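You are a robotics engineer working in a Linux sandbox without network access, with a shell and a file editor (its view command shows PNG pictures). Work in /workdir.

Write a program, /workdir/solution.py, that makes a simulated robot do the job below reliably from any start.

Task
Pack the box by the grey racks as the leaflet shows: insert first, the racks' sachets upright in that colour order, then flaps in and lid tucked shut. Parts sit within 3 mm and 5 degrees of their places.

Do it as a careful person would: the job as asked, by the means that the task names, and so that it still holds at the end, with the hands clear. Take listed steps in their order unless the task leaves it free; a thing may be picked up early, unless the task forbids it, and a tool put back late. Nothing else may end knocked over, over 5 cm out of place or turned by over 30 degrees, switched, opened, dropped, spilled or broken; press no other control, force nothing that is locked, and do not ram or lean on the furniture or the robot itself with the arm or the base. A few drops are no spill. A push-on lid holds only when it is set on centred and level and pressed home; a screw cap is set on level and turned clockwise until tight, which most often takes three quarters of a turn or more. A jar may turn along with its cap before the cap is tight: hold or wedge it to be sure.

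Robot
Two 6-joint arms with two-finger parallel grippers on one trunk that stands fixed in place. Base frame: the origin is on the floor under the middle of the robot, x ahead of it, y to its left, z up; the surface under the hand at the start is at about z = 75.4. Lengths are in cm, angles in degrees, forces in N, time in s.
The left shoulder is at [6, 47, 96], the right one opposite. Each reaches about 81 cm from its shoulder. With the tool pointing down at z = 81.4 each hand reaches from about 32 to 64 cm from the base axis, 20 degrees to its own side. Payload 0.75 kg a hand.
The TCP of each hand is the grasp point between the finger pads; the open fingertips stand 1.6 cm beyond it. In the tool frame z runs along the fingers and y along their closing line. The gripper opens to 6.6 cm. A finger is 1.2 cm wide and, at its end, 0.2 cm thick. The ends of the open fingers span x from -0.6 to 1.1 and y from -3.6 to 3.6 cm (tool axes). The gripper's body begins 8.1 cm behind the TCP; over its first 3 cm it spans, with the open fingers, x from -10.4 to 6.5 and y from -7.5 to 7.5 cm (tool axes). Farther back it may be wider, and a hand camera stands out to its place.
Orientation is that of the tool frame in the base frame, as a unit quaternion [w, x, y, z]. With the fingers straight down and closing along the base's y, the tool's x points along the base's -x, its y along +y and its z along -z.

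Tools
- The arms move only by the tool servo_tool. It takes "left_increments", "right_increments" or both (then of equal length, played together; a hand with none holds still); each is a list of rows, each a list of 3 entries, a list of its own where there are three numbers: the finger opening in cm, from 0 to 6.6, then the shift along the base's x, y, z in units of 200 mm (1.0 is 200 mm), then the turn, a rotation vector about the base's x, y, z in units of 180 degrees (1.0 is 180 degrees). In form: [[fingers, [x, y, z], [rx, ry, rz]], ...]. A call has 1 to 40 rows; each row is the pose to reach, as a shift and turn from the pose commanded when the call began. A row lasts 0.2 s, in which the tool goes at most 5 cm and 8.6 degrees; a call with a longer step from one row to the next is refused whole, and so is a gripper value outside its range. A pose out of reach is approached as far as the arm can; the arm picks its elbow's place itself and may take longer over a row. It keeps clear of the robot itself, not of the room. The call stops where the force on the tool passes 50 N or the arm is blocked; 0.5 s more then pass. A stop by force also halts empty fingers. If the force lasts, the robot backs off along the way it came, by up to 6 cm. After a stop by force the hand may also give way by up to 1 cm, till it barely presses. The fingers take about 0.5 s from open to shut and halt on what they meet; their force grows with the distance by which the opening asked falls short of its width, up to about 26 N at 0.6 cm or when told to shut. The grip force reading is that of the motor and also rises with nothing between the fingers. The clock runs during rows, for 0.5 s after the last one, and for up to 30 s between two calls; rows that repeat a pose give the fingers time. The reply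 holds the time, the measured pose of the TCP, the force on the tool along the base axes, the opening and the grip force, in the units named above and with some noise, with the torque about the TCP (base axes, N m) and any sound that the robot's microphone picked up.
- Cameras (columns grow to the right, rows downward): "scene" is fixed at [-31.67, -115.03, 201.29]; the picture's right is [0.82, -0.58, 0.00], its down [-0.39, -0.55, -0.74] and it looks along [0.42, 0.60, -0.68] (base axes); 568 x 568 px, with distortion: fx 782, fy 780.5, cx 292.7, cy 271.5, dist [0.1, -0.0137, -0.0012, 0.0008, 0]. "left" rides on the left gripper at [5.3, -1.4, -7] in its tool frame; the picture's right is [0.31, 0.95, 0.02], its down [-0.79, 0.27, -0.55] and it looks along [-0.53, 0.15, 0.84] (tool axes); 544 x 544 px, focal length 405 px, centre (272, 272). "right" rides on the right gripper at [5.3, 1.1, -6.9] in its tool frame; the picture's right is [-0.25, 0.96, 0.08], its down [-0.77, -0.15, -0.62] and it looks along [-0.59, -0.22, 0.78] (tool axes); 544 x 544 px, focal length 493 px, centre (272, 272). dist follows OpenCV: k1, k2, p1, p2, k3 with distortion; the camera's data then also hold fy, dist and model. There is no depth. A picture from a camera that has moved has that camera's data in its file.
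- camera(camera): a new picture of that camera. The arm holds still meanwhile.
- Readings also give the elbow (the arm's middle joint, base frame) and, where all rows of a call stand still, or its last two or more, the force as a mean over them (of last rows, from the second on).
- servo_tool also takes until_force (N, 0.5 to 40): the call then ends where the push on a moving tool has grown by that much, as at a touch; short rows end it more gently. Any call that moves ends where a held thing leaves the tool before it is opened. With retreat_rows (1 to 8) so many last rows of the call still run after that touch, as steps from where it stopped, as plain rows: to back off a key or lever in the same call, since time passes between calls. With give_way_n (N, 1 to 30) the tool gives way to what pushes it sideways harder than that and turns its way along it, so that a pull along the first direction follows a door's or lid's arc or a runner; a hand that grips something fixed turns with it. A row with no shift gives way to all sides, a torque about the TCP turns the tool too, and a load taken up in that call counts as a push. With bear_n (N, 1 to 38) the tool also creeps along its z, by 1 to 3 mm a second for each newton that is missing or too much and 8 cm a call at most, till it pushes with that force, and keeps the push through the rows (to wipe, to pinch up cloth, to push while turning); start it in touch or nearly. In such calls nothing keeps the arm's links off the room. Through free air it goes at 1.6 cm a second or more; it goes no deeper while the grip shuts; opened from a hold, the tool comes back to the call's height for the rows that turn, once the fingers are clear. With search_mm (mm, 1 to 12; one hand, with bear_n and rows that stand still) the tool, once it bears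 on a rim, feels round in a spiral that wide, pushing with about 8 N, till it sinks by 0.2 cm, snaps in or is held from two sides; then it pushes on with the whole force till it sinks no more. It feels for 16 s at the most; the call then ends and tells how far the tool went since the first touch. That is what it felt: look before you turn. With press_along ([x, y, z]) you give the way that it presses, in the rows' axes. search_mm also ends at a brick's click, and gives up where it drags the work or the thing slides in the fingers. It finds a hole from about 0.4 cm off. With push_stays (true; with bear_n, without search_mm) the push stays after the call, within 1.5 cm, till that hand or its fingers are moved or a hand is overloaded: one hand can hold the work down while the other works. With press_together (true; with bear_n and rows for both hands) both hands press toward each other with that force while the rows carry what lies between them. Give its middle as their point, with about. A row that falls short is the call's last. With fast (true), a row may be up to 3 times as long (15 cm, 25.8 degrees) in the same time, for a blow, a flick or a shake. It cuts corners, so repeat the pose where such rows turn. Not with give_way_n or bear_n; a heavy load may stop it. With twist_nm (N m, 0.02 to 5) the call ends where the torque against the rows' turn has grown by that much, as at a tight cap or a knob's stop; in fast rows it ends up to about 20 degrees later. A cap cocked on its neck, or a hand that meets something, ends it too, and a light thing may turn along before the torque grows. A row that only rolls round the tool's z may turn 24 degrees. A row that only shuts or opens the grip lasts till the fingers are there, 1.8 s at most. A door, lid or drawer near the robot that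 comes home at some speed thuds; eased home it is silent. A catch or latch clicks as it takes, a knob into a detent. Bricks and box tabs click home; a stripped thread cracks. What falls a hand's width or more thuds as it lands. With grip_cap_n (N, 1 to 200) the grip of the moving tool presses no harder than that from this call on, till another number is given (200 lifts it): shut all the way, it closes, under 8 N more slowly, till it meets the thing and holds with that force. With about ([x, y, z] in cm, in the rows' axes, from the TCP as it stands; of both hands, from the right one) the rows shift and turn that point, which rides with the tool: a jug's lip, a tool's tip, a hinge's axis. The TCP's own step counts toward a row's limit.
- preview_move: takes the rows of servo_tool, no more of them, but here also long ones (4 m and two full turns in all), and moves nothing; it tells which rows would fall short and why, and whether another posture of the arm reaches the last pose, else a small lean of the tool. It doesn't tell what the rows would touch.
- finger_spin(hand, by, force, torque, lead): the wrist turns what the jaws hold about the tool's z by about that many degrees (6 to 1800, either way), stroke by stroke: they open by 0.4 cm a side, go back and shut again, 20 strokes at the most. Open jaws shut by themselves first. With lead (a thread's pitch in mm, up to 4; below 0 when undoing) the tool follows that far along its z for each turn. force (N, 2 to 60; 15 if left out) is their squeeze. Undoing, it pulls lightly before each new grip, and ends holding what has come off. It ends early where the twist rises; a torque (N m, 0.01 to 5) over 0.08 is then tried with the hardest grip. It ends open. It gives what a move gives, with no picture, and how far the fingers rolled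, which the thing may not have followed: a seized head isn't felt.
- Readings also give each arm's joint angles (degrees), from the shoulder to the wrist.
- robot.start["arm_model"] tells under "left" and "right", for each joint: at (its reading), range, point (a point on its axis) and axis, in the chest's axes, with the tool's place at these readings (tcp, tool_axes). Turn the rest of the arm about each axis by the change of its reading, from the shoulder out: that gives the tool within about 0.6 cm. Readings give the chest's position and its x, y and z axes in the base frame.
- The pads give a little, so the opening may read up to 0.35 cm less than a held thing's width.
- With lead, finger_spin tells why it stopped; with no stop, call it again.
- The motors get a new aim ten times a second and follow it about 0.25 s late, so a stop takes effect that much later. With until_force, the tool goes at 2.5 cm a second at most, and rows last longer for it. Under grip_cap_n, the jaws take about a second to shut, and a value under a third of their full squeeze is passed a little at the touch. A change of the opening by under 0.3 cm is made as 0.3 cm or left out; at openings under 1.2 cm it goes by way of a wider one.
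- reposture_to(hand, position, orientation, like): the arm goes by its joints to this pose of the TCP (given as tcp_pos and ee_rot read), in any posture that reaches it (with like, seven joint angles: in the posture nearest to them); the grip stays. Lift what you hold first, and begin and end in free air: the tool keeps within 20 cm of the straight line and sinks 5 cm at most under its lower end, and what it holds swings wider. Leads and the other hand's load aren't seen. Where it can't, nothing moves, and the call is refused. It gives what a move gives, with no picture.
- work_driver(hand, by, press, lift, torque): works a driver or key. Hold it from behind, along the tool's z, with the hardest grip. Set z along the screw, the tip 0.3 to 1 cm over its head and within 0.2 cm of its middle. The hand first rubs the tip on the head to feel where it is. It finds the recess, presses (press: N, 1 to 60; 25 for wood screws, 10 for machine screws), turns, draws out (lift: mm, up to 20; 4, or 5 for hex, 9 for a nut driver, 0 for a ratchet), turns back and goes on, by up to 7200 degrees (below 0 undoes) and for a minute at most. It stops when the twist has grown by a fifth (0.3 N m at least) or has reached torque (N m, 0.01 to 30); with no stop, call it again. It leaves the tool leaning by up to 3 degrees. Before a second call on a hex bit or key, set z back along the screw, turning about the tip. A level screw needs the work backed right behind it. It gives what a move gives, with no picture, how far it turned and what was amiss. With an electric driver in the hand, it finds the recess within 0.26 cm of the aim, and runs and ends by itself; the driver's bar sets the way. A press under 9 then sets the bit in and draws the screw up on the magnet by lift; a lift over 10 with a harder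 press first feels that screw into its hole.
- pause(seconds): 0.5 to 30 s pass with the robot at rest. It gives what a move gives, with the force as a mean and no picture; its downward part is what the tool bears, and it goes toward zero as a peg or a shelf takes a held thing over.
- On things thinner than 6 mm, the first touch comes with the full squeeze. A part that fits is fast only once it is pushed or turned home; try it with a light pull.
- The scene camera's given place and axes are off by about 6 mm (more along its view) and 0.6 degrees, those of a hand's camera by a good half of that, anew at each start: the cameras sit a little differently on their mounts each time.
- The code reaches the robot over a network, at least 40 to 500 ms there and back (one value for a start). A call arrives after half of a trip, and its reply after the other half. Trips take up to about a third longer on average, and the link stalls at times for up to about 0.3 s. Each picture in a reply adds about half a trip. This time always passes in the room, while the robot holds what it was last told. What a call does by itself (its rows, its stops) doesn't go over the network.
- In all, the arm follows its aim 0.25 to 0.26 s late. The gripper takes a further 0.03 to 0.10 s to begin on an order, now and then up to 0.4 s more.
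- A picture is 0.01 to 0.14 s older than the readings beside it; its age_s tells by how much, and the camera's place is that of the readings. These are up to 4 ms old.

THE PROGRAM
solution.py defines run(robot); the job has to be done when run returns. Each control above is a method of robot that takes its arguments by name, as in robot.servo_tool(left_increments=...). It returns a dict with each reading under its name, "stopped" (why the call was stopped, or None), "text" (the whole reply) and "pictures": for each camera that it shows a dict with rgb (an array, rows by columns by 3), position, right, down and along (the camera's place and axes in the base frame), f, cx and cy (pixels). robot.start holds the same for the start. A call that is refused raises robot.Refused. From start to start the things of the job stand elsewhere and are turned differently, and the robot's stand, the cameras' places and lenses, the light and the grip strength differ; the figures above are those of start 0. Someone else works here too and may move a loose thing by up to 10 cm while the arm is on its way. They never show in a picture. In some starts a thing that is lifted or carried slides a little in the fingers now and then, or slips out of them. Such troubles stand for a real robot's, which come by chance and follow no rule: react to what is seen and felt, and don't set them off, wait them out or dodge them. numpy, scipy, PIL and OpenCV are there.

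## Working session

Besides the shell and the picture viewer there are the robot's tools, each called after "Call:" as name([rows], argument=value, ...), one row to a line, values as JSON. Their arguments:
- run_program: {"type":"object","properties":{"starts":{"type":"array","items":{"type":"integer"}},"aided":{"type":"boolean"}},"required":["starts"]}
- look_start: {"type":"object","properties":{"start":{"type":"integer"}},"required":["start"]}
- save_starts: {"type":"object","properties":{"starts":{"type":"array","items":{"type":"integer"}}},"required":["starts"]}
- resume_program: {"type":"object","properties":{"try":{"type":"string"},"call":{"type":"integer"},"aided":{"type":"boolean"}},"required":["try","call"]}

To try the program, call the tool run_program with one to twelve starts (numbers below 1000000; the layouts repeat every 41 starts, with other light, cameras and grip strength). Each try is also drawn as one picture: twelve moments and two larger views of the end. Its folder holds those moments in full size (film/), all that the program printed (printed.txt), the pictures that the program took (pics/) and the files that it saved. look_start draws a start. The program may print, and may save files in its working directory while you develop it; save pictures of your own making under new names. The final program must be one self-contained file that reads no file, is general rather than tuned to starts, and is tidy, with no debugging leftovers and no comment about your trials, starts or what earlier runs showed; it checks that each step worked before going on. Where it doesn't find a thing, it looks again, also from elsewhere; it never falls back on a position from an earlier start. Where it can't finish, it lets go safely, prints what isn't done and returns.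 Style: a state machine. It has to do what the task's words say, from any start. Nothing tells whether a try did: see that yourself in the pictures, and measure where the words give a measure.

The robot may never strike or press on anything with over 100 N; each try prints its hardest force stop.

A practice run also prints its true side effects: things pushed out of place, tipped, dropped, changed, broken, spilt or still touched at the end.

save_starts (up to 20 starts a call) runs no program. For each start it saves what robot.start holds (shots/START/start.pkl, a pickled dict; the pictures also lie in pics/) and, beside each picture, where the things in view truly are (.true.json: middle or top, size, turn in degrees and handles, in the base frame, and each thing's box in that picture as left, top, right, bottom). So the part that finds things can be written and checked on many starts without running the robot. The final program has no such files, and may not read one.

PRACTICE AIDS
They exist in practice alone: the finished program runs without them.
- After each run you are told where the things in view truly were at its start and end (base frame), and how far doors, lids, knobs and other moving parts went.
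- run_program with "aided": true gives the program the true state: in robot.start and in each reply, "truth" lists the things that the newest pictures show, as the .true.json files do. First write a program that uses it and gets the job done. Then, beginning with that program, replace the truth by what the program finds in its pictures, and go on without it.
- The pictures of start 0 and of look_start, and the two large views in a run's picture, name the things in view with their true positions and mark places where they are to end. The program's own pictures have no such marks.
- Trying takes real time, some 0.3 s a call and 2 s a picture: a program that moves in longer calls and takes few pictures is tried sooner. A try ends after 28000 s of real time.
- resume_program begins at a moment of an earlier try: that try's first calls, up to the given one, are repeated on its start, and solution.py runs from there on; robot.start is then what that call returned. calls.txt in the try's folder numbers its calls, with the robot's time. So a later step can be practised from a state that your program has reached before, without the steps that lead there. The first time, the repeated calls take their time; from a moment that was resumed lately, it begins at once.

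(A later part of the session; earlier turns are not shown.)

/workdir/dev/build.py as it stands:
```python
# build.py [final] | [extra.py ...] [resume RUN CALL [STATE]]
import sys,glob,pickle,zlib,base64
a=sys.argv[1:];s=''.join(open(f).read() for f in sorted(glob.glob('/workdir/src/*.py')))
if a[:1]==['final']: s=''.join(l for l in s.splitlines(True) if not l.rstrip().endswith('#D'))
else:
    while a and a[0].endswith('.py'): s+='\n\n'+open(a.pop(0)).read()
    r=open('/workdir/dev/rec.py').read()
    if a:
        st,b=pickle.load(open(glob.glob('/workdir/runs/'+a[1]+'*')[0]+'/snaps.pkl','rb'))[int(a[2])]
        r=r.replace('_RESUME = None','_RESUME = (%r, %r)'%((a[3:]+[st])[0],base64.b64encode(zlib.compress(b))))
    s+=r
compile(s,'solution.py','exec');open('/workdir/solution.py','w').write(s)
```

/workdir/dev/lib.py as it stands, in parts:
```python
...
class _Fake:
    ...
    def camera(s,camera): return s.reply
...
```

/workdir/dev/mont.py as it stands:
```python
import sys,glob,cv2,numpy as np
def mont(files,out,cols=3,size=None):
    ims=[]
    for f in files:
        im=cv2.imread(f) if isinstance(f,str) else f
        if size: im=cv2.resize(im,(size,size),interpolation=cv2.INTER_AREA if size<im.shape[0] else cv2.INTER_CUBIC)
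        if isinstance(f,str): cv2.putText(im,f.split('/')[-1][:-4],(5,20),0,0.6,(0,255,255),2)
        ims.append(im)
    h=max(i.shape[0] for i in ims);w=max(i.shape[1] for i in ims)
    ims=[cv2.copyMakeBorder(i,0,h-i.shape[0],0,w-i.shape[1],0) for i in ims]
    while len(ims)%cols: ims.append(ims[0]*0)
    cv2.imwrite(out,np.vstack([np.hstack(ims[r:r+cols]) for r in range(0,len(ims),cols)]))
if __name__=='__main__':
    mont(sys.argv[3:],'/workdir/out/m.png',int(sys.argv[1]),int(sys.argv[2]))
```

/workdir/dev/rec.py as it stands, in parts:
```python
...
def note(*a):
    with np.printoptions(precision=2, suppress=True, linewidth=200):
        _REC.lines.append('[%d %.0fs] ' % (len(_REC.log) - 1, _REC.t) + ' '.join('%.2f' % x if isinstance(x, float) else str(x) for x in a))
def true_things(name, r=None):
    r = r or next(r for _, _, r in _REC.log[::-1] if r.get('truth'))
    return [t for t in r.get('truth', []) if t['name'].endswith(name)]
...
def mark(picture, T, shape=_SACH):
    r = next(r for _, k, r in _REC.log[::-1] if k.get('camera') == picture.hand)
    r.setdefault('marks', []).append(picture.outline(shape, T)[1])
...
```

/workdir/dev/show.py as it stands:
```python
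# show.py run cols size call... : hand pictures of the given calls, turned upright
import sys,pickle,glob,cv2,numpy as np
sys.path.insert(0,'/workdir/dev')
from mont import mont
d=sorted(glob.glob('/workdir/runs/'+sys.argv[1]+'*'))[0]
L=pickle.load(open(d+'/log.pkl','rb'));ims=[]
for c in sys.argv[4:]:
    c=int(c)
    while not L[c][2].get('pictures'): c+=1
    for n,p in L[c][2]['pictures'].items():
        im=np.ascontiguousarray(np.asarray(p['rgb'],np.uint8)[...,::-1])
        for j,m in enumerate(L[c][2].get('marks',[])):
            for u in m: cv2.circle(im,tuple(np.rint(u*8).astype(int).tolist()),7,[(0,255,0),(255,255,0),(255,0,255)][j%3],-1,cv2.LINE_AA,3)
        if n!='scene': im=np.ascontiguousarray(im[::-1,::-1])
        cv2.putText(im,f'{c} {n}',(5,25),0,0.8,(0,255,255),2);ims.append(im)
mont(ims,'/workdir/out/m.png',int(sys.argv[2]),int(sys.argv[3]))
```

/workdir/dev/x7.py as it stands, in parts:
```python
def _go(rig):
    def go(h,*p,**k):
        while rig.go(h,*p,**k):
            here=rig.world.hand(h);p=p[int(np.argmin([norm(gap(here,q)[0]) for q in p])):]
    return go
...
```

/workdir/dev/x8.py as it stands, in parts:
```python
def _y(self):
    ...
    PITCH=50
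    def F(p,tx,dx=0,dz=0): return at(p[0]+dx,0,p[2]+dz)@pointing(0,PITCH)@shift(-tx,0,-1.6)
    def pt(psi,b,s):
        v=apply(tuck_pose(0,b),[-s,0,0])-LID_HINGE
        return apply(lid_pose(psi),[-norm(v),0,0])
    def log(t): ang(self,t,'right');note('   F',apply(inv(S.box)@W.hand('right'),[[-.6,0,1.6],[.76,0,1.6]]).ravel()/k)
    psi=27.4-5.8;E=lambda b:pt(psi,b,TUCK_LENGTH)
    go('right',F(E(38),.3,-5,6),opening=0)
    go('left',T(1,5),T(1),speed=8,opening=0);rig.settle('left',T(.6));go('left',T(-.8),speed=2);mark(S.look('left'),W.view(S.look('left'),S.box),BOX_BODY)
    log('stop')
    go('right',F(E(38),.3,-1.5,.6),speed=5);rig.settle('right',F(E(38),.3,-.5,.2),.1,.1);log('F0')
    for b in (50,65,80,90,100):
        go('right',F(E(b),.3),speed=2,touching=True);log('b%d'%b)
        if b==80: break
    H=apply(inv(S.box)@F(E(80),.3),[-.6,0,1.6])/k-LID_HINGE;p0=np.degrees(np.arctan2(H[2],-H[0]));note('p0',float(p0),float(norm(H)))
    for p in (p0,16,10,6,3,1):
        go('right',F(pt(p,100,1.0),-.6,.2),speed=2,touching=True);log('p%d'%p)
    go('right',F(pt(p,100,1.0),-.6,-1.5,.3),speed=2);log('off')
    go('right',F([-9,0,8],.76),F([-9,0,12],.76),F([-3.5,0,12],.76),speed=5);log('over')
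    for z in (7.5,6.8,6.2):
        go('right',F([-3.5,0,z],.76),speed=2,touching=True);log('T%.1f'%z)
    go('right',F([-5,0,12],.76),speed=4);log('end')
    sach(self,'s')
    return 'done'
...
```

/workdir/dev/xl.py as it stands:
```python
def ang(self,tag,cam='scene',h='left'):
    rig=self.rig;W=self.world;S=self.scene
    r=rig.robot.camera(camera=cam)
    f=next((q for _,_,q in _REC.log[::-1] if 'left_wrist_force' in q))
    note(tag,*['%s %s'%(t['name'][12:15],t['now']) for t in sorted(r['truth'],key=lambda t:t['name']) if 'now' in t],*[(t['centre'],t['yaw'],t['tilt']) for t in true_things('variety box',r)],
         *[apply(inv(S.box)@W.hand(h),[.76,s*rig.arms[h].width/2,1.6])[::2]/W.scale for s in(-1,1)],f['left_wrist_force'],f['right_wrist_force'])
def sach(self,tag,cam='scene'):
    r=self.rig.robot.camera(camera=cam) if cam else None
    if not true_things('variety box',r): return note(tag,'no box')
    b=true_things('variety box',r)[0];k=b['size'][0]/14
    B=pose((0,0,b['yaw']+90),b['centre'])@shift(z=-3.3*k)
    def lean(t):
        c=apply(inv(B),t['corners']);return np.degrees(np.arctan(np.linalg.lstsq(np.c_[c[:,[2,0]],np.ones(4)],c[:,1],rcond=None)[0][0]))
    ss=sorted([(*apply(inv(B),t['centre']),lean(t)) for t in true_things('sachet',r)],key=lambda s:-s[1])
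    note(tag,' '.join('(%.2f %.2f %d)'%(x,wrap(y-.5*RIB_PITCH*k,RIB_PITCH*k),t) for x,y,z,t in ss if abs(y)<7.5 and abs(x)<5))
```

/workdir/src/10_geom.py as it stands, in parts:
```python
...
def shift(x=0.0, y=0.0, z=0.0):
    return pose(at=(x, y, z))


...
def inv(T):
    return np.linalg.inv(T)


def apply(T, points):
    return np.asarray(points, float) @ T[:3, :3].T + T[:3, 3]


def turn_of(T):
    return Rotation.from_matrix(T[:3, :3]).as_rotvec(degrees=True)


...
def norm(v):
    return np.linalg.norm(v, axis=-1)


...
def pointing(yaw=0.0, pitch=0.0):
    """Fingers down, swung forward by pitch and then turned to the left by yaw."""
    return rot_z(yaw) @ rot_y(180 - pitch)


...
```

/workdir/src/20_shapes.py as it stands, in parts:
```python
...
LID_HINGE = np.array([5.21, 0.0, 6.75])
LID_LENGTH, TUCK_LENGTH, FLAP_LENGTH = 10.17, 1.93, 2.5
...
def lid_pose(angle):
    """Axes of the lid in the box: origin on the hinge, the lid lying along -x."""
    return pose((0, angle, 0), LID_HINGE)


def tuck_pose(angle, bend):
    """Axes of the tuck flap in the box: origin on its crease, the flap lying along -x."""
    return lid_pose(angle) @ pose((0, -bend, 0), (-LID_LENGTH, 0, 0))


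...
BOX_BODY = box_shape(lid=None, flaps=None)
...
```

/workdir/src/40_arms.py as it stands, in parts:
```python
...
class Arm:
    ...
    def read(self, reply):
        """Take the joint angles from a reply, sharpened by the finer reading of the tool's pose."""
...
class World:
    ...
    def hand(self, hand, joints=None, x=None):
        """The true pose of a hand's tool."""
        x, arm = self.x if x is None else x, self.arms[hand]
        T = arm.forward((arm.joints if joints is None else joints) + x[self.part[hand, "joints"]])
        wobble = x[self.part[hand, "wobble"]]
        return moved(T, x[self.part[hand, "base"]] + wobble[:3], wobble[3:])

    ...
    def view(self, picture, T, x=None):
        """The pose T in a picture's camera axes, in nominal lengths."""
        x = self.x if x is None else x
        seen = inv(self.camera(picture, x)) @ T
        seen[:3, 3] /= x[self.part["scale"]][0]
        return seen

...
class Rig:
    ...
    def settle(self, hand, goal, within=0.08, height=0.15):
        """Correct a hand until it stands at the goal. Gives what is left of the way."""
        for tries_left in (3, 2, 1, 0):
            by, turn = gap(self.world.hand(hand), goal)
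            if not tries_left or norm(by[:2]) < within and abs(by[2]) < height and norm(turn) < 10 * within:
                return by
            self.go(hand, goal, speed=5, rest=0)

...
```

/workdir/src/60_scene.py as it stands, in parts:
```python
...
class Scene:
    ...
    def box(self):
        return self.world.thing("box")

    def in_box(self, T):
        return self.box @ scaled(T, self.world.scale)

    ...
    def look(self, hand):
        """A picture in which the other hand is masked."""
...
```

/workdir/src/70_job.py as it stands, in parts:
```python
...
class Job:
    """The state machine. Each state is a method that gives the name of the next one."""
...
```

View /workdir/out/m.png

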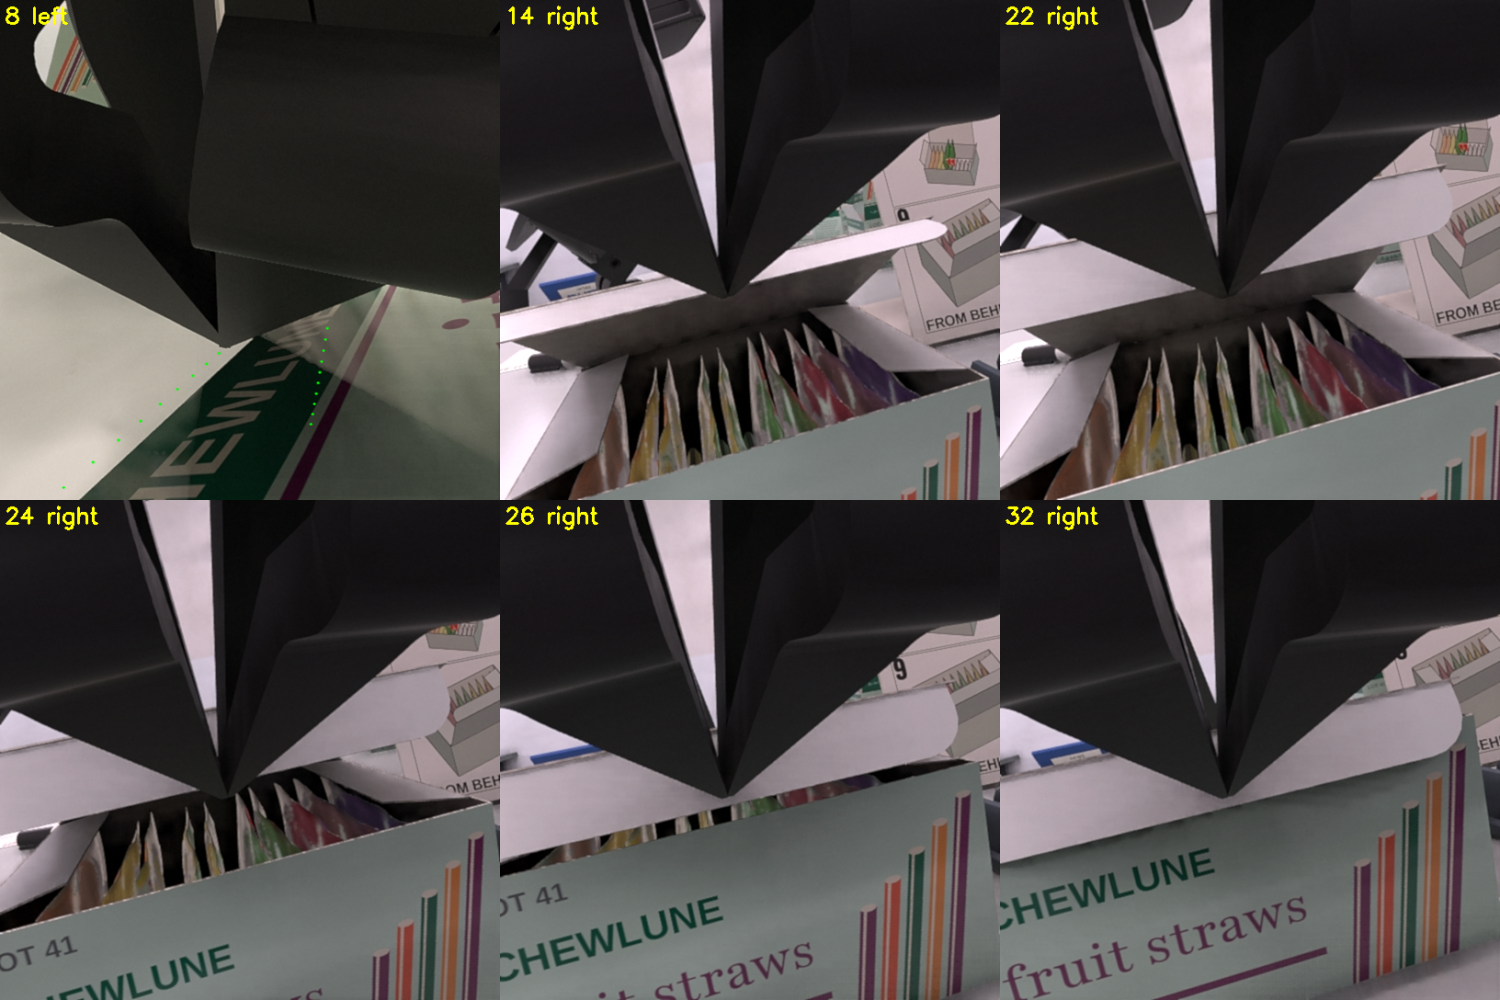

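```bash
cd /workdir && python3 - <<'EOF'
s=open('dev/x8.py').read()
s=s.replace(";mark(S.look('left'),W.view(S.look('left'),S.box),BOX_BODY)","")
a=s.index("    for b in (50");b=s.index("    H=apply")
s=s[:a]+"    go('right',F(E(50),.3),F(E(80),.3),speed=2,touching=True)\n"+s[b:]
s=s.replace("for p in (p0,16,10,6,3,1):","for p in (p0,13,5,1):").replace("-.6,.2),speed=2","-.6,.7),speed=2")
open('dev/x8.py','w').write(s)
s=open('dev/xl.py').read()
s=s.replace("if 'now' in t]","if 'now' in t and t['name'].startswith('variety')]")
open('dev/xl.py','w').write(s)
EOF
python3 dev/build.py dev/xl.py dev/x7.py dev/x8.py resume 019 30 y
```

```text
(no output)
```

Call:
resume_program(try="019_start25", call=394, aided=true)

```text
start 25: the program ran to its end; ended at 650 s after 33 calls; force stops 0; side effects: vb box lid is still touched; picture: runs/027_start25/film.png
truly, at the start (base frame, cm): variety box middle [40.2, 0.7, 79.0], turned -93.0 degrees; slotted insert middle [50.6, 18.2, 77.1], turned -110.0 degrees; orange sachet middle [37.3, -18.9, 79.5]; orange sachet middle [33.7, 15.9, 79.5]; lemon sachet middle [38.1, -24.9, 79.5]; lemon sachet middle [33.1, 18.9, 79.5]; apple sachet middle [34.4, 13.0, 79.5]; apple sachet middle [31.7, 24.8, 79.5]; berry sachet middle [37.2, -15.8, 79.5]; berry sachet middle [37.2, -12.8, 79.5]; grape sachet middle [37.3, -21.9, 79.5]; grape sachet middle [32.4, 21.9, 79.5]; variety box left dust flap middle [40.9, 8.1, 83.3], turned to 118.0 degrees (shut 0.0, open 150.0); variety box right dust flap middle [40.0, -6.6, 83.3], turned to 118.0 degrees (shut 0.0, open 150.0); variety box tuck flap middle [49.3, 0.2, 92.3], turned to 62.0 degrees (shut 10.0, open 80.0); variety box lid middle [47.4, 0.3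, 87.0], turned to 115.0 degrees (shut 0.0, open 115.0)
truly, at the end (base frame, cm): variety box middle [37.7, -0.1, 79.0], turned -90.0 degrees; slotted insert middle [37.6, -0.2, 77.3], turned -90.0 degrees; orange sachet middle [37.6, 3.9, 79.0]; orange sachet middle [37.5, 5.3, 79.0]; lemon sachet middle [37.5, 1.4, 79.0]; lemon sachet middle [37.7, 2.9, 79.0]; apple sachet middle [37.9, -0.9, 79.0]; apple sachet middle [37.5, 0.4, 79.0]; berry sachet middle [37.7, -3.3, 79.0]; berry sachet middle [38.0, -2.0, 79.0]; grape sachet middle [37.5, -5.7, 79.0]; grape sachet middle [37.9, -4.5, 79.0]; variety box tuck flap middle [32.4, -0.1, 85.0], turned to 60.5 degrees (shut 10.0, open 80.0); variety box lid middle [38.0, -0.1, 83.9], turned to 17.7 degrees (shut 0.0, open 115.0); variety box right dust flap middle [38.0, -5.7, 82.4], turned to 6.5 degrees (shut 0.0, open 150.0); variety box left dust flap middle [37.9, 5.5, 82.4], turned to 6.5 degrees (shut 0.0, open 150.0)
truly, parts that move: variety box left dust flap turns from 0 (shut) to 150 (open) degrees: 118 at the start, 0.9 to 118 on the way, 6.5 at the end; variety box right dust flap turns from 0 (shut) to 150 (open) degrees: 118 at the start, 0.9 to 118 on the way, 6.5 at the end; variety box tuck flap turns from 10 (shut) to 80 (open) degrees: 62 at the start, 1 to 80 on the way, 60.5 at the end; variety box lid turns from 0 (shut) to 115 (open) degrees: 115 at the start, 0.2 to 115 on the way, 17.7 at the end
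```

```bash
cd /workdir && cat runs/027_start25/notes.txt | cut -c1-110
```

```text
[0 0s] == y
[0 0s] q [-1.47  1.51  6.74]
[7 619s] stop lef 10.0 lid 27.6 rig 10.0 tuc 62.0 ([37.4, -0.2, 79.0], -88.0, 0) [6.02 5.91] [6.02 5.91] [13.5
[7 619s]    F [-10.    -0.12  17.66 -10.87  -0.15  16.57]
[11 624s] F0 lef 10.0 lid 27.6 rig 10.0 tuc 62.0 ([37.4, -0.2, 79.0], -88.0, 0) [6.02 5.91] [6.02 5.91] [13.7,
[11 624s]    F [-5.54 -0.03 11.91 -6.43 -0.03 10.84]
[12 626s] p0 26.41 10.42
[13 627s] TEXT ['heard: thud']
[14 627s] p26 lef 12.2 lid 33.1 rig 12.2 tuc 1.0 ([37.5, -0.1, 79.0], -90.0, 0) [6.05 6.  ] [6.05 6.  ] [13.4,
[14 627s]    F [-3.44  0.39 11.43 -4.34  0.39 10.37]
[15 630s] TEXT ['heard: thud']
[16 630s] p13 lef 4.8 lid 12.7 rig 4.8 tuc 41.9 ([37.7, -0.1, 79.0], -90.0, 0) [6.16 6.07] [6.16 6.07] [11.8, 
[16 630s]    F [-4.22  0.36  9.32 -5.12  0.36  8.26]
[18 632s] p5 lef 1.7 lid 2.6 rig 1.7 tuc 55.8 ([37.7, -0.1, 79.0], -89.0, 0) [6.16 6.08] [6.16 6.08] [10.6, -8
[18 632s]    F [-4.25  0.11  7.82 -5.15  0.11  6.76]
[20 634s] p1 lef 1.3 lid 1.2 rig 1.3 tuc 56.5 ([37.7, -0.1, 79.0], -90.0, 0) [6.17 6.08] [6.17 6.08] [10.0, -8
[20 634s]    F [-4.23  0.08  7.53 -5.13  0.08  6.47]
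[22 637s] off lef 7.1 lid 19.8 rig 7.1 tuc 59.6 ([37.7, -0.1, 79.0], -90.0, 0) [6.16 6.09] [6.16 6.09] [10.0, 
[22 637s]    F [-6.29  0.08  7.62 -7.19  0.09  6.55]
[24 640s] over lef 7.4 lid 20.5 rig 7.4 tuc 59.6 ([37.7, -0.1, 79.0], -90.0, 0) [6.15 6.09] [6.15 6.09] [9.5, 
[24 640s]    F [-2.78  0.22 13.   -3.68  0.22 11.94]
[26 644s] T7.5 lef 1.3 lid 1.5 rig 1.3 tuc 59.7 ([37.7, -0.1, 79.0], -90.0, 0) [6.13 6.09] [6.13 6.09] [10.0, 
[26 644s]    F [-2.59 -0.25  8.22 -3.49 -0.25  7.15]
[28 645s] T6.8 lef 1.1 lid 0.5 rig 1.1 tuc 71.3 ([37.7, -0.1, 79.0], -90.0, 0) [6.11 6.09] [6.11 6.09] [9.7, -
[28 645s]    F [-2.52 -0.33  8.04 -3.41 -0.34  6.97]
[30 647s] T6.2 lef 0.9 lid 0.2 rig 0.9 tuc 80.0 ([37.7, -0.1, 79.0], -90.0, 0) [6.11 6.08] [6.11 6.08] [9.8, -
[30 647s]    F [-2.39 -0.09  7.95 -3.27 -0.08  6.87]
[32 650s] end lef 6.4 lid 17.7 rig 6.4 tuc 60.5 ([37.7, -0.1, 79.0], -90.0, 0) [6.11 6.08] [6.11 6.08] [9.9, -
[32 650s]    F [-3.92 -0.19 12.84 -4.81 -0.18 11.77]
[33 650s] s (-0.20 -0.18 -6) (-0.10 -0.34 -10) (0.00 -0.10 -4) (-0.20 -0.36 -8) (-0.20 -0.12 0) (0.20 -0.18 -6
[33 650s] == done
[33 650s] real 169.68 cpu 0.38
```

```bash
cd /workdir && python3 dev/show.py 027 3 500 11 14 16; python3 - <<'EOF'
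import pickle,numpy as np
np.set_printoptions(precision=2,suppress=True,linewidth=200)
L=pickle.load(open('/workdir/runs/027_start25/log.pkl','rb'))
for c in (12,13,15,17):
    print(c);print(np.array([np.r_[np.array(r[1])*20,np.array(r[2])*180] for r in L[c][1]['right_increments']]), L[c][2]['right_joint angles'], L[c][2]['right_wrist_force'],L[c][2]['right_moment'],len(L[c][2].get('truth',[])))
print([t for t in L[14][2]['truth'] if 'tuck' in t['name']])
print(L[15][2]['text'])
EOF
```

```text
12
[[ 0.28  0.16 -0.16  0.28  0.26  0.35]
 [ 0.59  0.18 -0.27  0.32  0.36  0.38]
 [ 0.84  0.19 -0.37  0.32  0.36  0.38]
 [ 1.09  0.19 -0.48  0.31  0.37  0.38]
 [ 1.34  0.2  -0.58  0.3   0.38  0.38]
 [ 1.34  0.2  -0.58  0.3   0.38  0.38]] [76.8, 35.3, 0.0, 87.5, -60.6, 60.1, 108.8] [-6.2, -15.1, 3.2] [-0.17, 0.01, -0.35] 16
13
[[ 0.11  0.12  0.14  0.17  0.17  0.2 ]
 [ 0.41  0.09  0.04  0.1   0.12  0.13]
 [ 0.71  0.06 -0.07  0.04  0.08  0.06]
 [ 1.    0.03 -0.18 -0.03  0.04 -0.01]
 [ 1.    0.03 -0.18 -0.03  0.04 -0.01]] [75.9, 36.1, 0.0, 86.4, -60.8, 59.3, 108.1] [-7.9, -12.9, 3.7] [-0.17, 0.04, -0.33] 16
15
[[-0.14 -0.26 -0.22 -0.39  0.43 -0.03]
 [-0.14 -0.35 -0.55 -0.43  0.38 -0.15]
 [-0.69 -0.11 -0.88 -0.48  0.34  0.41]
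 [-0.75 -0.17 -1.21 -0.52  0.29  0.36]
 [-0.81 -0.23 -1.54 -0.56  0.25  0.31]
 [-0.86 -0.28 -1.87 -0.6   0.21  0.26]
 [-0.92 -0.34 -2.2  -0.64  0.16  0.21]
 [-0.98 -0.39 -2.53 -0.69  0.12  0.16]
 [-0.98 -0.39 -2.53 -0.69  0.12  0.16]] [76.7, 37.8, 0.0, 87.7, -62.0, 58.2, 111.6] [-0.7, 5.4, 5.6] [-0.13, 0.03, -0.29] 16
17
[[-0.19  0.14  0.34  0.33  0.36  0.04]
 [-0.16  0.05  0.02  0.19  0.22 -0.08]
 [-0.17  0.12 -0.35  0.33  0.29  0.14]
 [-0.15  0.05 -0.68  0.23  0.18  0.06]
 [-0.12 -0.02 -1.01  0.13  0.07 -0.02]
 [-0.1  -0.08 -1.33  0.02 -0.04 -0.09]
 [-0.1  -0.08 -1.33  0.02 -0.04 -0.09]] [76.6, 39.3, 0.0, 88.4, -63.2, 57.4, 113.7] [0.0, 5.2, 3.6] [-0.12, -0.02, -0.25] 16
[{'name': 'variety box tuck flap', 'centre': [33.9, -0.1, 87.0], 'handles': [[33.6, -0.1, 86.4]], 'moves': 'turns', 'axis': [0.0, 1.0, 0.0], 'pivot': [34.3, -0.1, 87.8], 'now': 1.0, 'shut_open': [10.0, 80.0]}]
time_s: 630.1
left_tcp_pos: [43.16, -0.7, 83.53]
left_ee_rot: [0.283, 0.583, 0.737, -0.194]
left_wrist_force: [11.8, -9.4, -6.9]
left_moment: [-0.01, 0.15, -0.02]
left_gripper_width: 0.0
left_grip_force: 22.3
left_joint angles: [46.7, 39.4, 0.0, 84.2, 41.7, 25.2, -63.4]
left_elbow: [22.2, 29.79, 115.39]
right_tcp_pos: [32.47, -0.38, 86.0]
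right_ee_rot: [0.43, -0.015, 0.903, 0.004]
right_wrist_force: [-0.7, 5.4, 5.6]
right_moment: [-0.13, 0.03, -0.29]
right_gripper_width: 0.0
right_grip_force: 0.1
right_joint angles: [76.7, 37.8, 0.0, 87.7, -62.0, 58.2, 111.6]
right_elbow: [11.3, -24.5, 115.99]
right joints allow a turn about the tool's z of: [60.0, -280.0]
chest position: [-0.02, 0.02, 96.01]
chest axes: [[1.0, 0.0, 0.0], [0.0, 1.0, 0.0], [0.0, 0.0, 1.0]]
heard: thud
```

View /workdir/out/m.png

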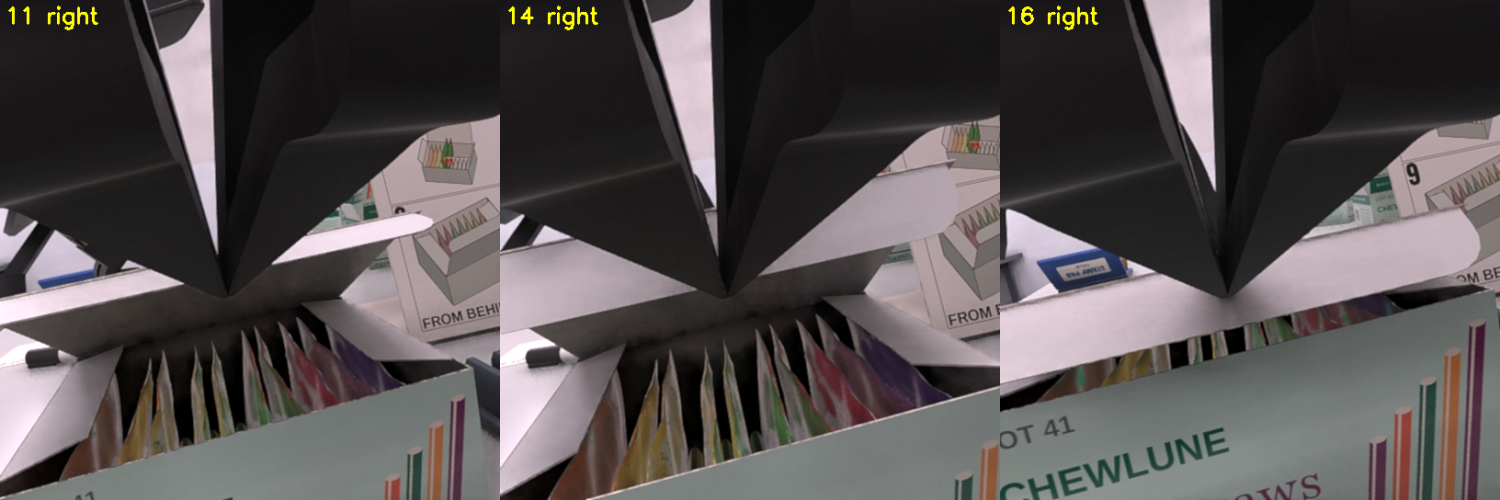

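```bash
cd /workdir && python3 - <<'EOF'
import pickle,numpy as np
for run in ('026','027'):
  L=pickle.load(open(f'/workdir/runs/{run}_start25/log.pkl','rb'))
  for c in range(11,30):
    print(c,L[c][0][:5],L[c][2].get('time_s'),[t['now'] for t in L[c][2]['truth'] if t['name'] in('variety box tuck flap','variety box lid')],end=' | ')
  print()
EOF
```

```text
11 servo 623.1 [62.0, 27.9] | 12 servo 624.2 [62.0, 27.9] | 13 servo 625.0 [62.0, 27.9] | 14 camer None [62.0, 27.9] | 15 servo 626.7 [45.1, 28.4] | 16 camer None [45.1, 28.4] | 17 servo 628.3 [39.0, 29.5] | 18 camer None [38.7, 29.6] | 19 servo 629.8 [25.5, 31.1] | 20 camer None [24.9, 31.2] | 21 servo 631.5 [8.8, 32.0] | 22 camer None [8.8, 32.0] | 23 servo 633.7 [9.7, 22.3] | 24 camer None [9.7, 22.3] | 25 servo 635.4 [20.6, 12.5] | 26 camer None [20.6, 12.5] | 27 servo 637.0 [27.9, 9.0] | 28 camer None [27.7, 9.2] | 29 servo 638.5 [25.5, 7.2] | 
11 camer None [62.0, 27.6] | 12 servo 625.8 [29.9, 31.3] | 13 servo 627.4 [1.0, 33.1] | 14 camer None [1.0, 33.1] | 15 servo 630.1 [41.9, 12.7] | 16 camer None [41.9, 12.7] | 17 servo 632.3 [55.3, 2.6] | 18 camer None [55.8, 2.6] | 19 servo 634.2 [56.5, 1.2] | 20 camer None [56.5, 1.2] | 21 servo 636.7 [59.6, 19.3] | 22 camer None [59.6, 19.8] | 23 servo 640.5 [59.6, 20.4] | 24 camer None [59.6, 20.5] | 25 servo 644.0 [59.7, 1.7] | 26 camer None [59.7, 1.5] | 27 servo 645.4 [71.3, 0.5] | 28 camer None [71.3, 0.5] | 29 servo 647.3 [80.0, 0.2] | 
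```

```bash
cd /workdir && cat > dev/x8.py <<'EOF'
def _y(self):
    rig=self.rig;W=self.world;S=self.scene;robot=rig.robot;go=_go(rig);k=W.scale
    def at(*p): return S.in_box(shift(*p))
    R=shift(z=5.9)@pointing(-75,40)@shift(-.27,0,-1.6)
    T=lambda dx,dz=0:at(6.0+dx,-1,dz)@R
    def F(p,tx,pitch,dx=0,dz=0): return at(p[0]+dx,0,p[2]+dz)@pointing(0,pitch)@shift(-tx,0,-1.6)
    pol=lambda a,r:apply(lid_pose(a),[-r,0,0])
    now=lambda n:true_things('variety box '+n)[0]['now']
    def log(t):
        c=apply(inv(S.box)@W.hand('right'),[-.21,0,1.6])/k;v=c-LID_HINGE;b=true_things('variety box')[0]
        u=apply(inv(tuck_pose(now('lid'),100-now('tuck flap'))),c-[(b['centre'][0]-37.4)/k,0,0])
        note(t,'lid',now('lid'),'b',100-now('tuck flap'),'| a',float(np.degrees(np.arctan2(v[2],-v[0]))),'r',float(norm(v[::2])),'y',float(c[1]),'s,n',u[::2]*[-1,1],b['centre'],b['yaw'],b['tilt'],apply(inv(S.box)@W.hand('left'),[.27,0,1.6])/k)
    go('right',F(pol(22,11.8),.3,50,-5,6),opening=0)
    go('left',T(1.5,5),T(1.5),speed=8,opening=0);rig.settle('left',T(1));go('left',T(-.1),speed=2)
    robot.camera(camera='right');log('stop')
    for pitch,roll,step in ((50,0,1.5),(50,1,1.5),(40,0,3)):
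        v=apply(tuck_pose(now('lid'),100-now('tuck flap')),[-TUCK_LENGTH,0,0])-LID_HINGE;a=np.degrees(np.arctan2(v[2],-v[0]))
        note('TRIAL',pitch,roll,float(a))
        go('right',F(pol(a,13.5),.3,pitch),speed=5);rig.settle('right',F(pol(a,12.3),.3,pitch),.1,.1);log('F0')
        go('right',F(pol(a,10.1),.3,pitch),speed=2,touching=True);log('in')
        for p in np.arange(a-step,-3,-step):
            go('right',F(pol(p,10.1),.3,pitch+roll*(a-p)),speed=2,touching=True);log('p%d'%p)
            if now('tuck flap')>30: break
        go('right',F(pol(p,13.5),.3,pitch,0,.5),speed=3);robot.pause(seconds=2);log('off')
        if now('tuck flap')<30: break
    return 'done'
Job.y=_y
EOF
python3 dev/build.py dev/xl.py dev/x7.py dev/x8.py resume 019 30 y
```

```text
(no output)
```

Call:
resume_program(try="019_start25", call=394, aided=true)

```text
start 25: the program ran to its end; ended at 702 s after 62 calls; force stops 0; side effects: vb box lid is still touched; picture: runs/028_start25/film.png
truly, at the start (base frame, cm): variety box middle [40.2, 0.7, 79.0], turned -93.0 degrees; slotted insert middle [50.6, 18.2, 77.1], turned -110.0 degrees; orange sachet middle [37.3, -18.9, 79.5]; orange sachet middle [33.7, 15.9, 79.5]; lemon sachet middle [38.1, -24.9, 79.5]; lemon sachet middle [33.1, 18.9, 79.5]; apple sachet middle [34.4, 13.0, 79.5]; apple sachet middle [31.7, 24.8, 79.5]; berry sachet middle [37.2, -15.8, 79.5]; berry sachet middle [37.2, -12.8, 79.5]; grape sachet middle [37.3, -21.9, 79.5]; grape sachet middle [32.4, 21.9, 79.5]; variety box left dust flap middle [40.9, 8.1, 83.3], turned to 118.0 degrees (shut 0.0, open 150.0); variety box right dust flap middle [40.0, -6.6, 83.3], turned to 118.0 degrees (shut 0.0, open 150.0);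 variety box tuck flap middle [49.3, 0.2, 92.3], turned to 62.0 degrees (shut 10.0, open 80.0); variety box lid middle [47.4, 0.3, 87.0], turned to 115.0 degrees (shut 0.0, open 115.0)
truly, at the end (base frame, cm): variety box middle [37.7, -0.3, 79.0], turned -88.0 degrees; orange sachet middle [37.5, 3.7, 79.0]; orange sachet middle [37.3, 5.1, 79.0]; lemon sachet middle [37.5, 1.2, 79.0]; lemon sachet middle [37.6, 2.6, 79.0]; apple sachet middle [37.9, -1.2, 79.0]; apple sachet middle [37.5, 0.1, 79.0]; berry sachet middle [37.8, -3.5, 79.0]; berry sachet middle [38.0, -2.3, 79.0]; grape sachet middle [37.7, -5.9, 79.0]; grape sachet middle [38.0, -4.7, 79.0]; variety box tuck flap middle [32.6, -0.5, 85.7], turned to 63.3 degrees (shut 10.0, open 80.0); variety box lid middle [38.1, -0.3, 84.2], turned to 21.4 degrees (shut 0.0, open 115.0); variety box right dust flap middle [38.2, -6.0, 82.4], turned to 7.7 degrees (shut 0.0, open 150.0); variety box left dust flap middle [37.7, 5.3, 82.4], turned to 7.7 degrees (shut 0.0, open 150.0); sachet rack middle [37.3, -18.9, 77.2], turned -89.0 degrees
truly, parts that move: variety box left dust flap turns from 0 (shut) to 150 (open) degrees: 118 at the start, 2.1 to 118 on the way, 7.7 at the end; variety box right dust flap turns from 0 (shut) to 150 (open) degrees: 118 at the start, 2.1 to 118 on the way, 7.7 at the end; variety box tuck flap turns from 10 (shut) to 80 (open) degrees: 62 at the start, 5.3 to 63.3 on the way, 63.3 at the end; variety box lid turns from 0 (shut) to 115 (open) degrees: 115 at the start, 3.8 to 115 on the way, 21.4 at the end
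```

```bash
cd /workdir && cat runs/028_start25/notes.txt | cut -c1-150
```

```text
[0 0s] == y
[7 618s] stop lid 27.80 b 38.00 | a 34.55 r 18.80 y -0.15 s,n [5.34 6.97] [37.4, -0.2, 79.0] -88.00 0 [ 6.1  -0.97  6.26]
[7 618s] TRIAL 50 0 22.00
[11 624s] F0 lid 28.00 b 38.00 | a 26.09 r 12.07 y 0.20 s,n [1.74 0.85] [37.4, -0.2, 79.0] -88.00 0 [ 6.09 -0.98  6.26]
[12 626s] in lid 31.40 b 83.50 | a 24.54 r 10.41 y 0.13 s,n [1.25 0.02] [37.4, -0.3, 79.0] -88.00 0 [ 6.11 -0.99  6.27]
[13 628s] p20 lid 30.70 b 84.00 | a 24.02 r 10.35 y 0.11 s,n [ 1.21 -0.02] [37.4, -0.3, 79.0] -88.00 0 [ 6.11 -0.99  6.28]
[14 629s] p18 lid 27.90 b 81.80 | a 21.39 r 10.34 y -0.11 s,n [1.24 0.02] [37.5, -0.4, 79.0] -87.00 0 [ 6.12 -1.    6.33]
[15 630s] p17 lid 26.40 b 84.00 | a 19.70 r 10.29 y -0.07 s,n [1.25 0.01] [37.5, -0.4, 79.0] -87.00 0 [ 6.13 -1.    6.33]
[16 632s] p15 lid 26.10 b 84.80 | a 19.41 r 10.28 y -0.06 s,n [1.25 0.02] [37.5, -0.4, 79.0] -87.00 0 [ 6.13 -1.    6.33]
[17 633s] p14 lid 24.80 b 86.50 | a 18.21 r 10.25 y -0.02 s,n [1.22 0.03] [37.5, -0.4, 79.0] -87.00 0 [ 6.14 -1.    6.33]
[18 635s] p12 lid 23.30 b 90.00 | a 16.65 r 10.19 y -0.01 s,n [1.22 0.04] [37.5, -0.4, 79.0] -87.00 0 [ 6.14 -1.    6.33]
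[19 636s] p11 lid 23.10 b 90.90 | a 16.47 r 10.08 y 0.21 s,n [1.24 0.05] [37.6, -0.2, 79.0] -88.00 0 [ 6.18 -0.97  6.34]
[20 638s] p9 lid 22.50 b 89.80 | a 15.80 r 10.11 y 0.23 s,n [1.26 0.06] [37.6, -0.2, 79.0] -89.00 0 [ 6.18 -0.97  6.34]
[21 639s] p8 lid 17.40 b 84.80 | a 12.30 r 10.11 y 0.09 s,n [0.96 0.  ] [37.6, -0.3, 79.0] -88.00 0 [ 6.19 -0.96  6.38]
[22 641s] p6 lid 16.70 b 74.50 | a 11.91 r 10.25 y 0.15 s,n [ 0.95 -0.01] [37.6, -0.3, 79.0] -88.00 0 [ 6.19 -0.97  6.38]
[23 642s] p5 lid 14.20 b 78.60 | a 9.17 r 10.17 y -0.03 s,n [ 0.96 -0.03] [37.6, -0.4, 79.0] -87.00 0 [ 6.2  -0.97  6.39]
[24 644s] p3 lid 12.20 b 78.10 | a 7.24 r 10.20 y -0.06 s,n [ 0.95 -0.  ] [37.6, -0.4, 79.0] -87.00 0 [ 6.2  -0.97  6.39]
[25 645s] p2 lid 10.70 b 76.00 | a 5.60 r 10.22 y 0.03 s,n [ 0.97 -0.02] [37.6, -0.3, 79.0] -88.00 0 [ 6.2  -0.97  6.39]
[26 647s] p0 lid 9.80 b 76.90 | a 4.82 r 10.21 y 0.02 s,n [ 0.94 -0.01] [37.6, -0.3, 79.0] -87.00 0 [ 6.2  -0.97  6.39]
[27 648s] p0 lid 7.80 b 73.10 | a 2.70 r 10.27 y 0.07 s,n [ 0.98 -0.02] [37.6, -0.3, 79.0] -88.00 0 [ 6.21 -0.97  6.4 ]
[28 650s] p-2 lid 6.30 b 73.10 | a 1.35 r 10.27 y 0.14 s,n [ 0.95 -0.01] [37.6, -0.3, 79.0] -88.00 0 [ 6.22 -0.96  6.4 ]
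[30 654s] off lid 23.30 b 38.90 | a 2.70 r 13.26 y -0.38 s,n [ 4.87 -2.17] [37.6, -0.4, 79.0] -87.00 0 [ 6.22 -0.98  6.4 ]
[30 654s] TRIAL 50 1 17.37
[34 660s] F0 lid 24.40 b 38.90 | a 21.79 r 12.04 y 0.21 s,n [1.98 0.79] [37.6, -0.4, 79.0] -87.00 0 [ 6.19 -1.    6.4 ]
[35 662s] in lid 27.10 b 86.30 | a 19.17 r 10.19 y 0.02 s,n [1.5  0.01] [37.6, -0.4, 79.0] -87.00 0 [ 6.19 -1.01  6.4 ]
[36 663s] TEXT ['heard: thud']
[36 663s] p15 lid 26.60 b 91.30 | a 18.44 r 10.05 y 0.02 s,n [ 1.52 -0.  ] [37.6, -0.4, 79.0] -87.00 0 [ 6.19 -1.    6.4 ]
[37 664s] p14 lid 25.60 b 91.00 | a 17.43 r 10.05 y -0.04 s,n [ 1.52 -0.01] [37.6, -0.4, 79.0] -87.00 0 [ 6.2 -1.   6.4]
[38 666s] p12 lid 16.40 b 70.50 | a 15.14 r 10.02 y -0.05 s,n [0.34 0.04] [37.7, -0.4, 79.0] -87.00 0 [ 6.23 -0.98  6.41]
[39 666s] p11 lid 15.70 b 72.90 | a 14.33 r 10.00 y -0.05 s,n [0.34 0.02] [37.7, -0.4, 79.0] -86.00 0 [ 6.23 -0.98  6.41]
[40 668s] p9 lid 14.20 b 73.50 | a 12.84 r 9.98 y -0.02 s,n [0.33 0.01] [37.7, -0.4, 79.0] -87.00 0 [ 6.23 -0.97  6.41]
[41 669s] p8 lid 12.80 b 73.90 | a 11.45 r 9.94 y 0.10 s,n [ 0.31 -0.02] [37.7, -0.3, 79.0] -87.00 0 [ 6.26 -0.96  6.41]
[42 670s] p6 lid 10.80 b 73.20 | a 9.25 r 9.95 y -0.01 s,n [ 0.34 -0.02] [37.7, -0.4, 79.0] -87.00 0 [ 6.26 -0.96  6.42]
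[43 671s] p5 lid 10.30 b 74.20 | a 8.83 r 9.95 y 0.07 s,n [ 0.32 -0.01] [37.7, -0.4, 79.0] -87.00 0 [ 6.26 -0.96  6.42]
[44 672s] p3 lid 8.20 b 73.60 | a 6.66 r 9.96 y 0.08 s,n [0.32 0.  ] [37.7, -0.3, 79.0] -87.00 0 [ 6.26 -0.96  6.42]
[45 673s] p2 lid 7.40 b 74.00 | a 5.94 r 9.95 y 0.11 s,n [0.31 0.  ] [37.7, -0.3, 79.0] -87.00 0 [ 6.26 -0.96  6.42]
[46 675s] p0 lid 6.30 b 74.10 | a 4.71 r 9.97 y 0.09 s,n [0.33 0.01] [37.7, -0.3, 79.0] -87.00 0 [ 6.26 -0.96  6.42]
[47 676s] p0 lid 3.80 b 70.40 | a 2.42 r 10.04 y 0.06 s,n [0.31 0.08] [37.7, -0.4, 79.0] -87.00 0 [ 6.26 -0.96  6.42]
[48 677s] p-2 lid 3.80 b 70.30 | a 2.42 r 10.05 y 0.06 s,n [0.31 0.08] [37.7, -0.4, 79.0] -87.00 0 [ 6.27 -0.96  6.42]
[50 683s] off lid 19.00 b 40.00 | a 1.19 r 13.25 y -0.13 s,n [ 4.76 -1.42] [37.7, -0.4, 79.0] -87.00 0 [ 6.25 -0.96  6.43]
[50 683s] TRIAL 40 0 12.92
[54 688s] F0 lid 20.10 b 40.00 | a 14.32 r 11.88 y -0.19 s,n [2.32 0.25] [37.7, -0.4, 79.0] -87.00 0 [ 6.2  -0.99  6.43]
[55 690s] in lid 28.60 b 89.00 | a 15.96 r 9.78 y 0.13 s,n [ 2.28 -0.4 ] [37.7, -0.3, 79.0] -88.00 0 [ 6.2  -0.99  6.43]
[56 691s] p9 lid 27.20 b 88.60 | a 13.81 r 9.73 y 0.08 s,n [ 2.38 -0.49] [37.7, -0.3, 79.0] -88.00 0 [ 6.19 -0.99  6.43]
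[57 693s] p6 lid 23.40 b 87.40 | a 9.44 r 9.76 y -0.16 s,n [ 2.45 -0.53] [37.7, -0.4, 79.0] -87.00 0 [ 6.2  -0.99  6.43]
[58 694s] p3 lid 20.30 b 88.60 | a 5.73 r 9.74 y -0.14 s,n [ 2.55 -0.51] [37.7, -0.4, 79.0] -87.00 0 [ 6.2  -0.99  6.43]
[59 695s] p0 lid 18.10 b 92.50 | a 3.10 r 9.63 y 0.03 s,n [ 2.61 -0.46] [37.7, -0.3, 79.0] -88.00 0 [ 6.2  -0.99  6.44]
[60 697s] p-2 lid 16.70 b 94.70 | a 1.46 r 9.57 y 0.18 s,n [ 2.65 -0.43] [37.7, -0.3, 79.0] -88.00 0 [ 6.2  -0.99  6.44]
[61 699s] TEXT ['heard: thud']
[62 702s] off lid 21.40 b 36.70 | a 1.43 r 12.77 y -0.19 s,n [ 4.37 -2.32] [37.7, -0.3, 79.0] -88.00 0 [ 6.2  -0.98  6.49]
[62 702s] == done
[62 702s] real 296.20 cpu 0.53
```

```bash
cd /workdir && cat > dev/x8.py <<'EOF'
def _fine(rig,hand,point,goals,speed=2.0):
    W=rig.world;arm=rig.arms[hand]
    def path(hand,poses,speed):
        q=arm.joints.copy();out=[];here=apply(W.hand(hand),point)
        for g in goals:
            for p in np.linspace(here,g,int(norm(g-here)/(.2*speed))+2)[1:]:
                for _ in range(3):
                    f=lambda q:apply(W.hand(hand,q),point)
                    J=np.array([f(q+.01*np.eye(6)[i])-f(q) for i in (0,3,4)]).T/.01
                    q=q.copy();q[[0,3,4]]+=np.linalg.solve(J,p-f(q))
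                out.append(q)
            here=g
        return out
    rig.path=path
    try: return rig.go(hand,None,speed=speed,touching=True)
    finally: del rig.path
def _y(self):
    rig=self.rig;W=self.world;S=self.scene;robot=rig.robot;go=_go(rig);k=W.scale
    def at(*p): return S.in_box(shift(*p))
    R=shift(z=5.9)@pointing(-75,40)@shift(-.27,0,-1.6)
    T=lambda dx,dz=0:at(6.0+dx,-1,dz)@R
    def F(p,tx,pitch,dx=0,dz=0): return at(p[0]+dx,0,p[2]+dz)@pointing(0,pitch)@shift(-tx,0,-1.6)
    pol=lambda a,r:apply(lid_pose(a),[-r,0,0])
    fine=lambda *ps,speed=2:_fine(rig,'right',[.4,0,1.6],[at(*p)[:3,3] for p in ps],speed)
    now=lambda n:true_things('variety box '+n)[0]['now']
    def log(t):
        c=apply(inv(S.box)@W.hand('right'),[-.21,0,1.6])/k;v=apply(inv(S.box)@W.hand('right'),[.4,0,1.6])/k-LID_HINGE;b=true_things('variety box')[0]
        u=apply(inv(tuck_pose(now('lid'),100-now('tuck flap'))),c-[(b['centre'][0]-37.4)/k,0,0])
        note(t,'lid',now('lid'),'b',100-now('tuck flap'),'| a',float(np.degrees(np.arctan2(v[2],-v[0]))),'r',float(norm(v[::2])),'y',float(c[1]),'s,n',u[::2]*[-1,1],b['centre'],b['yaw'],b['tilt'],apply(inv(S.box)@W.hand('left'),[.27,0,1.6])/k,turn_of(inv(S.box@pointing(0,0))@W.hand('right')))
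    def edge():
        v=apply(tuck_pose(now('lid'),100-now('tuck flap')),[-TUCK_LENGTH,0,0])-LID_HINGE;return np.degrees(np.arctan2(v[2],-v[0]))
    go('right',F(pol(22,11.8),.3,50,-5,6),opening=0)
    go('left',T(1.5,5),T(1.5),speed=8,opening=0);rig.settle('left',T(1));go('left',T(-.1),speed=2)
    robot.camera(camera='right');log('stop')
    for pitch,r in ((55,9.7),(55,9.4),(48,9.7)):
        a=edge();note('TRIAL',pitch,r,float(a))
        go('right',F(pol(a,13.5),.4,pitch),speed=5);a=edge();fine(pol(a,12.3));log('F0 %.1f'%a)
        fine(pol(a,11.0));log('in')
        fine(*[pol(p,11.0) for p in np.linspace(a,3,4)]);log('down')
        fine(pol(2,r),pol(-5,r),speed=3);log('tuck')
        fine(pol(-4,11.5));log('off')
        go('right',F(pol(0,13.5),.3,pitch),speed=3);robot.pause(seconds=2);log('off')
        if now('tuck flap')<30: break
    go('right',F([-8,0,10],.76,30),F([-3.8,0,10],.76,30),speed=5);log('over')
    for z in (7.5,6.8,6.2):
        go('right',F([-3.8,0,z],.76,30),speed=2,touching=True);log('T%.1f'%z)
    go('right',F([-7,0,12],.76,30),speed=4,opening=6.6);robot.camera(camera='right');log('end')
    return 'done'
Job.y=_y
EOF
python3 dev/build.py dev/xl.py dev/x7.py dev/x8.py resume 019 30 y
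```

```text
(no output)
```

Call:
resume_program(try="019_start25", call=394, aided=true)

```text
start 25: the program ran to its end; ended at 682 s after 37 calls; force stops 0; side effects: none; picture: runs/029_start25/film.png
truly, at the start (base frame, cm): variety box middle [40.2, 0.7, 79.0], turned -93.0 degrees; slotted insert middle [50.6, 18.2, 77.1], turned -110.0 degrees; orange sachet middle [37.3, -18.9, 79.5]; orange sachet middle [33.7, 15.9, 79.5]; lemon sachet middle [38.1, -24.9, 79.5]; lemon sachet middle [33.1, 18.9, 79.5]; apple sachet middle [34.4, 13.0, 79.5]; apple sachet middle [31.7, 24.8, 79.5]; berry sachet middle [37.2, -15.8, 79.5]; berry sachet middle [37.2, -12.8, 79.5]; grape sachet middle [37.3, -21.9, 79.5]; grape sachet middle [32.4, 21.9, 79.5]; variety box left dust flap middle [40.9, 8.1, 83.3], turned to 118.0 degrees (shut 0.0, open 150.0); variety box right dust flap middle [40.0, -6.6, 83.3], turned to 118.0 degrees (shut 0.0, open 150.0); variety box tuck flap middle [49.3, 0.2, 92.3], turned to 62.0 degrees (shut 10.0, open 80.0); variety box lid middle [47.4, 0.3, 87.0], turned to 115.0 degrees (shut 0.0, open 115.0)
truly, at the end (base frame, cm): variety box middle [37.7, -2.9, 79.0], turned -86.0 degrees; slotted insert middle [37.7, -2.8, 77.3], turned -87.0 degrees; orange sachet middle [37.5, 1.3, 79.0]; orange sachet middle [37.3, 2.7, 79.0]; lemon sachet middle [37.5, -1.2, 79.0]; lemon sachet middle [37.7, 0.2, 79.0]; apple sachet middle [38.0, -3.5, 79.0]; apple sachet middle [37.5, -2.3, 79.0]; berry sachet middle [37.9, -5.8, 79.0]; berry sachet middle [38.1, -4.7, 79.0]; grape sachet middle [37.8, -8.4, 79.0]; grape sachet middle [38.2, -7.0, 79.0]; variety box tuck flap middle [32.5, -3.2, 85.0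], turned to 59.9 degrees (shut 10.0, open 80.0); variety box lid middle [38.0, -2.9, 83.9], turned to 17.7 degrees (shut 0.0, open 115.0); variety box left dust flap middle [37.7, 2.8, 82.4], turned to 6.5 degrees (shut 0.0, open 150.0); variety box right dust flap middle [38.4, -8.5, 82.4], turned to 6.5 degrees (shut 0.0, open 150.0)
truly, parts that move: variety box left dust flap turns from 0 (shut) to 150 (open) degrees: 118 at the start, 0.9 to 118 on the way, 6.5 at the end; variety box right dust flap turns from 0 (shut) to 150 (open) degrees: 118 at the start, 0.9 to 118 on the way, 6.5 at the end; variety box tuck flap turns from 10 (shut) to 80 (open) degrees: 62 at the start, 35.3 to 80 on the way, 59.9 at the end; variety box lid turns from 0 (shut) to 115 (open) degrees: 115 at the start, 0.1 to 115 on the way, 17.7 at the end
```

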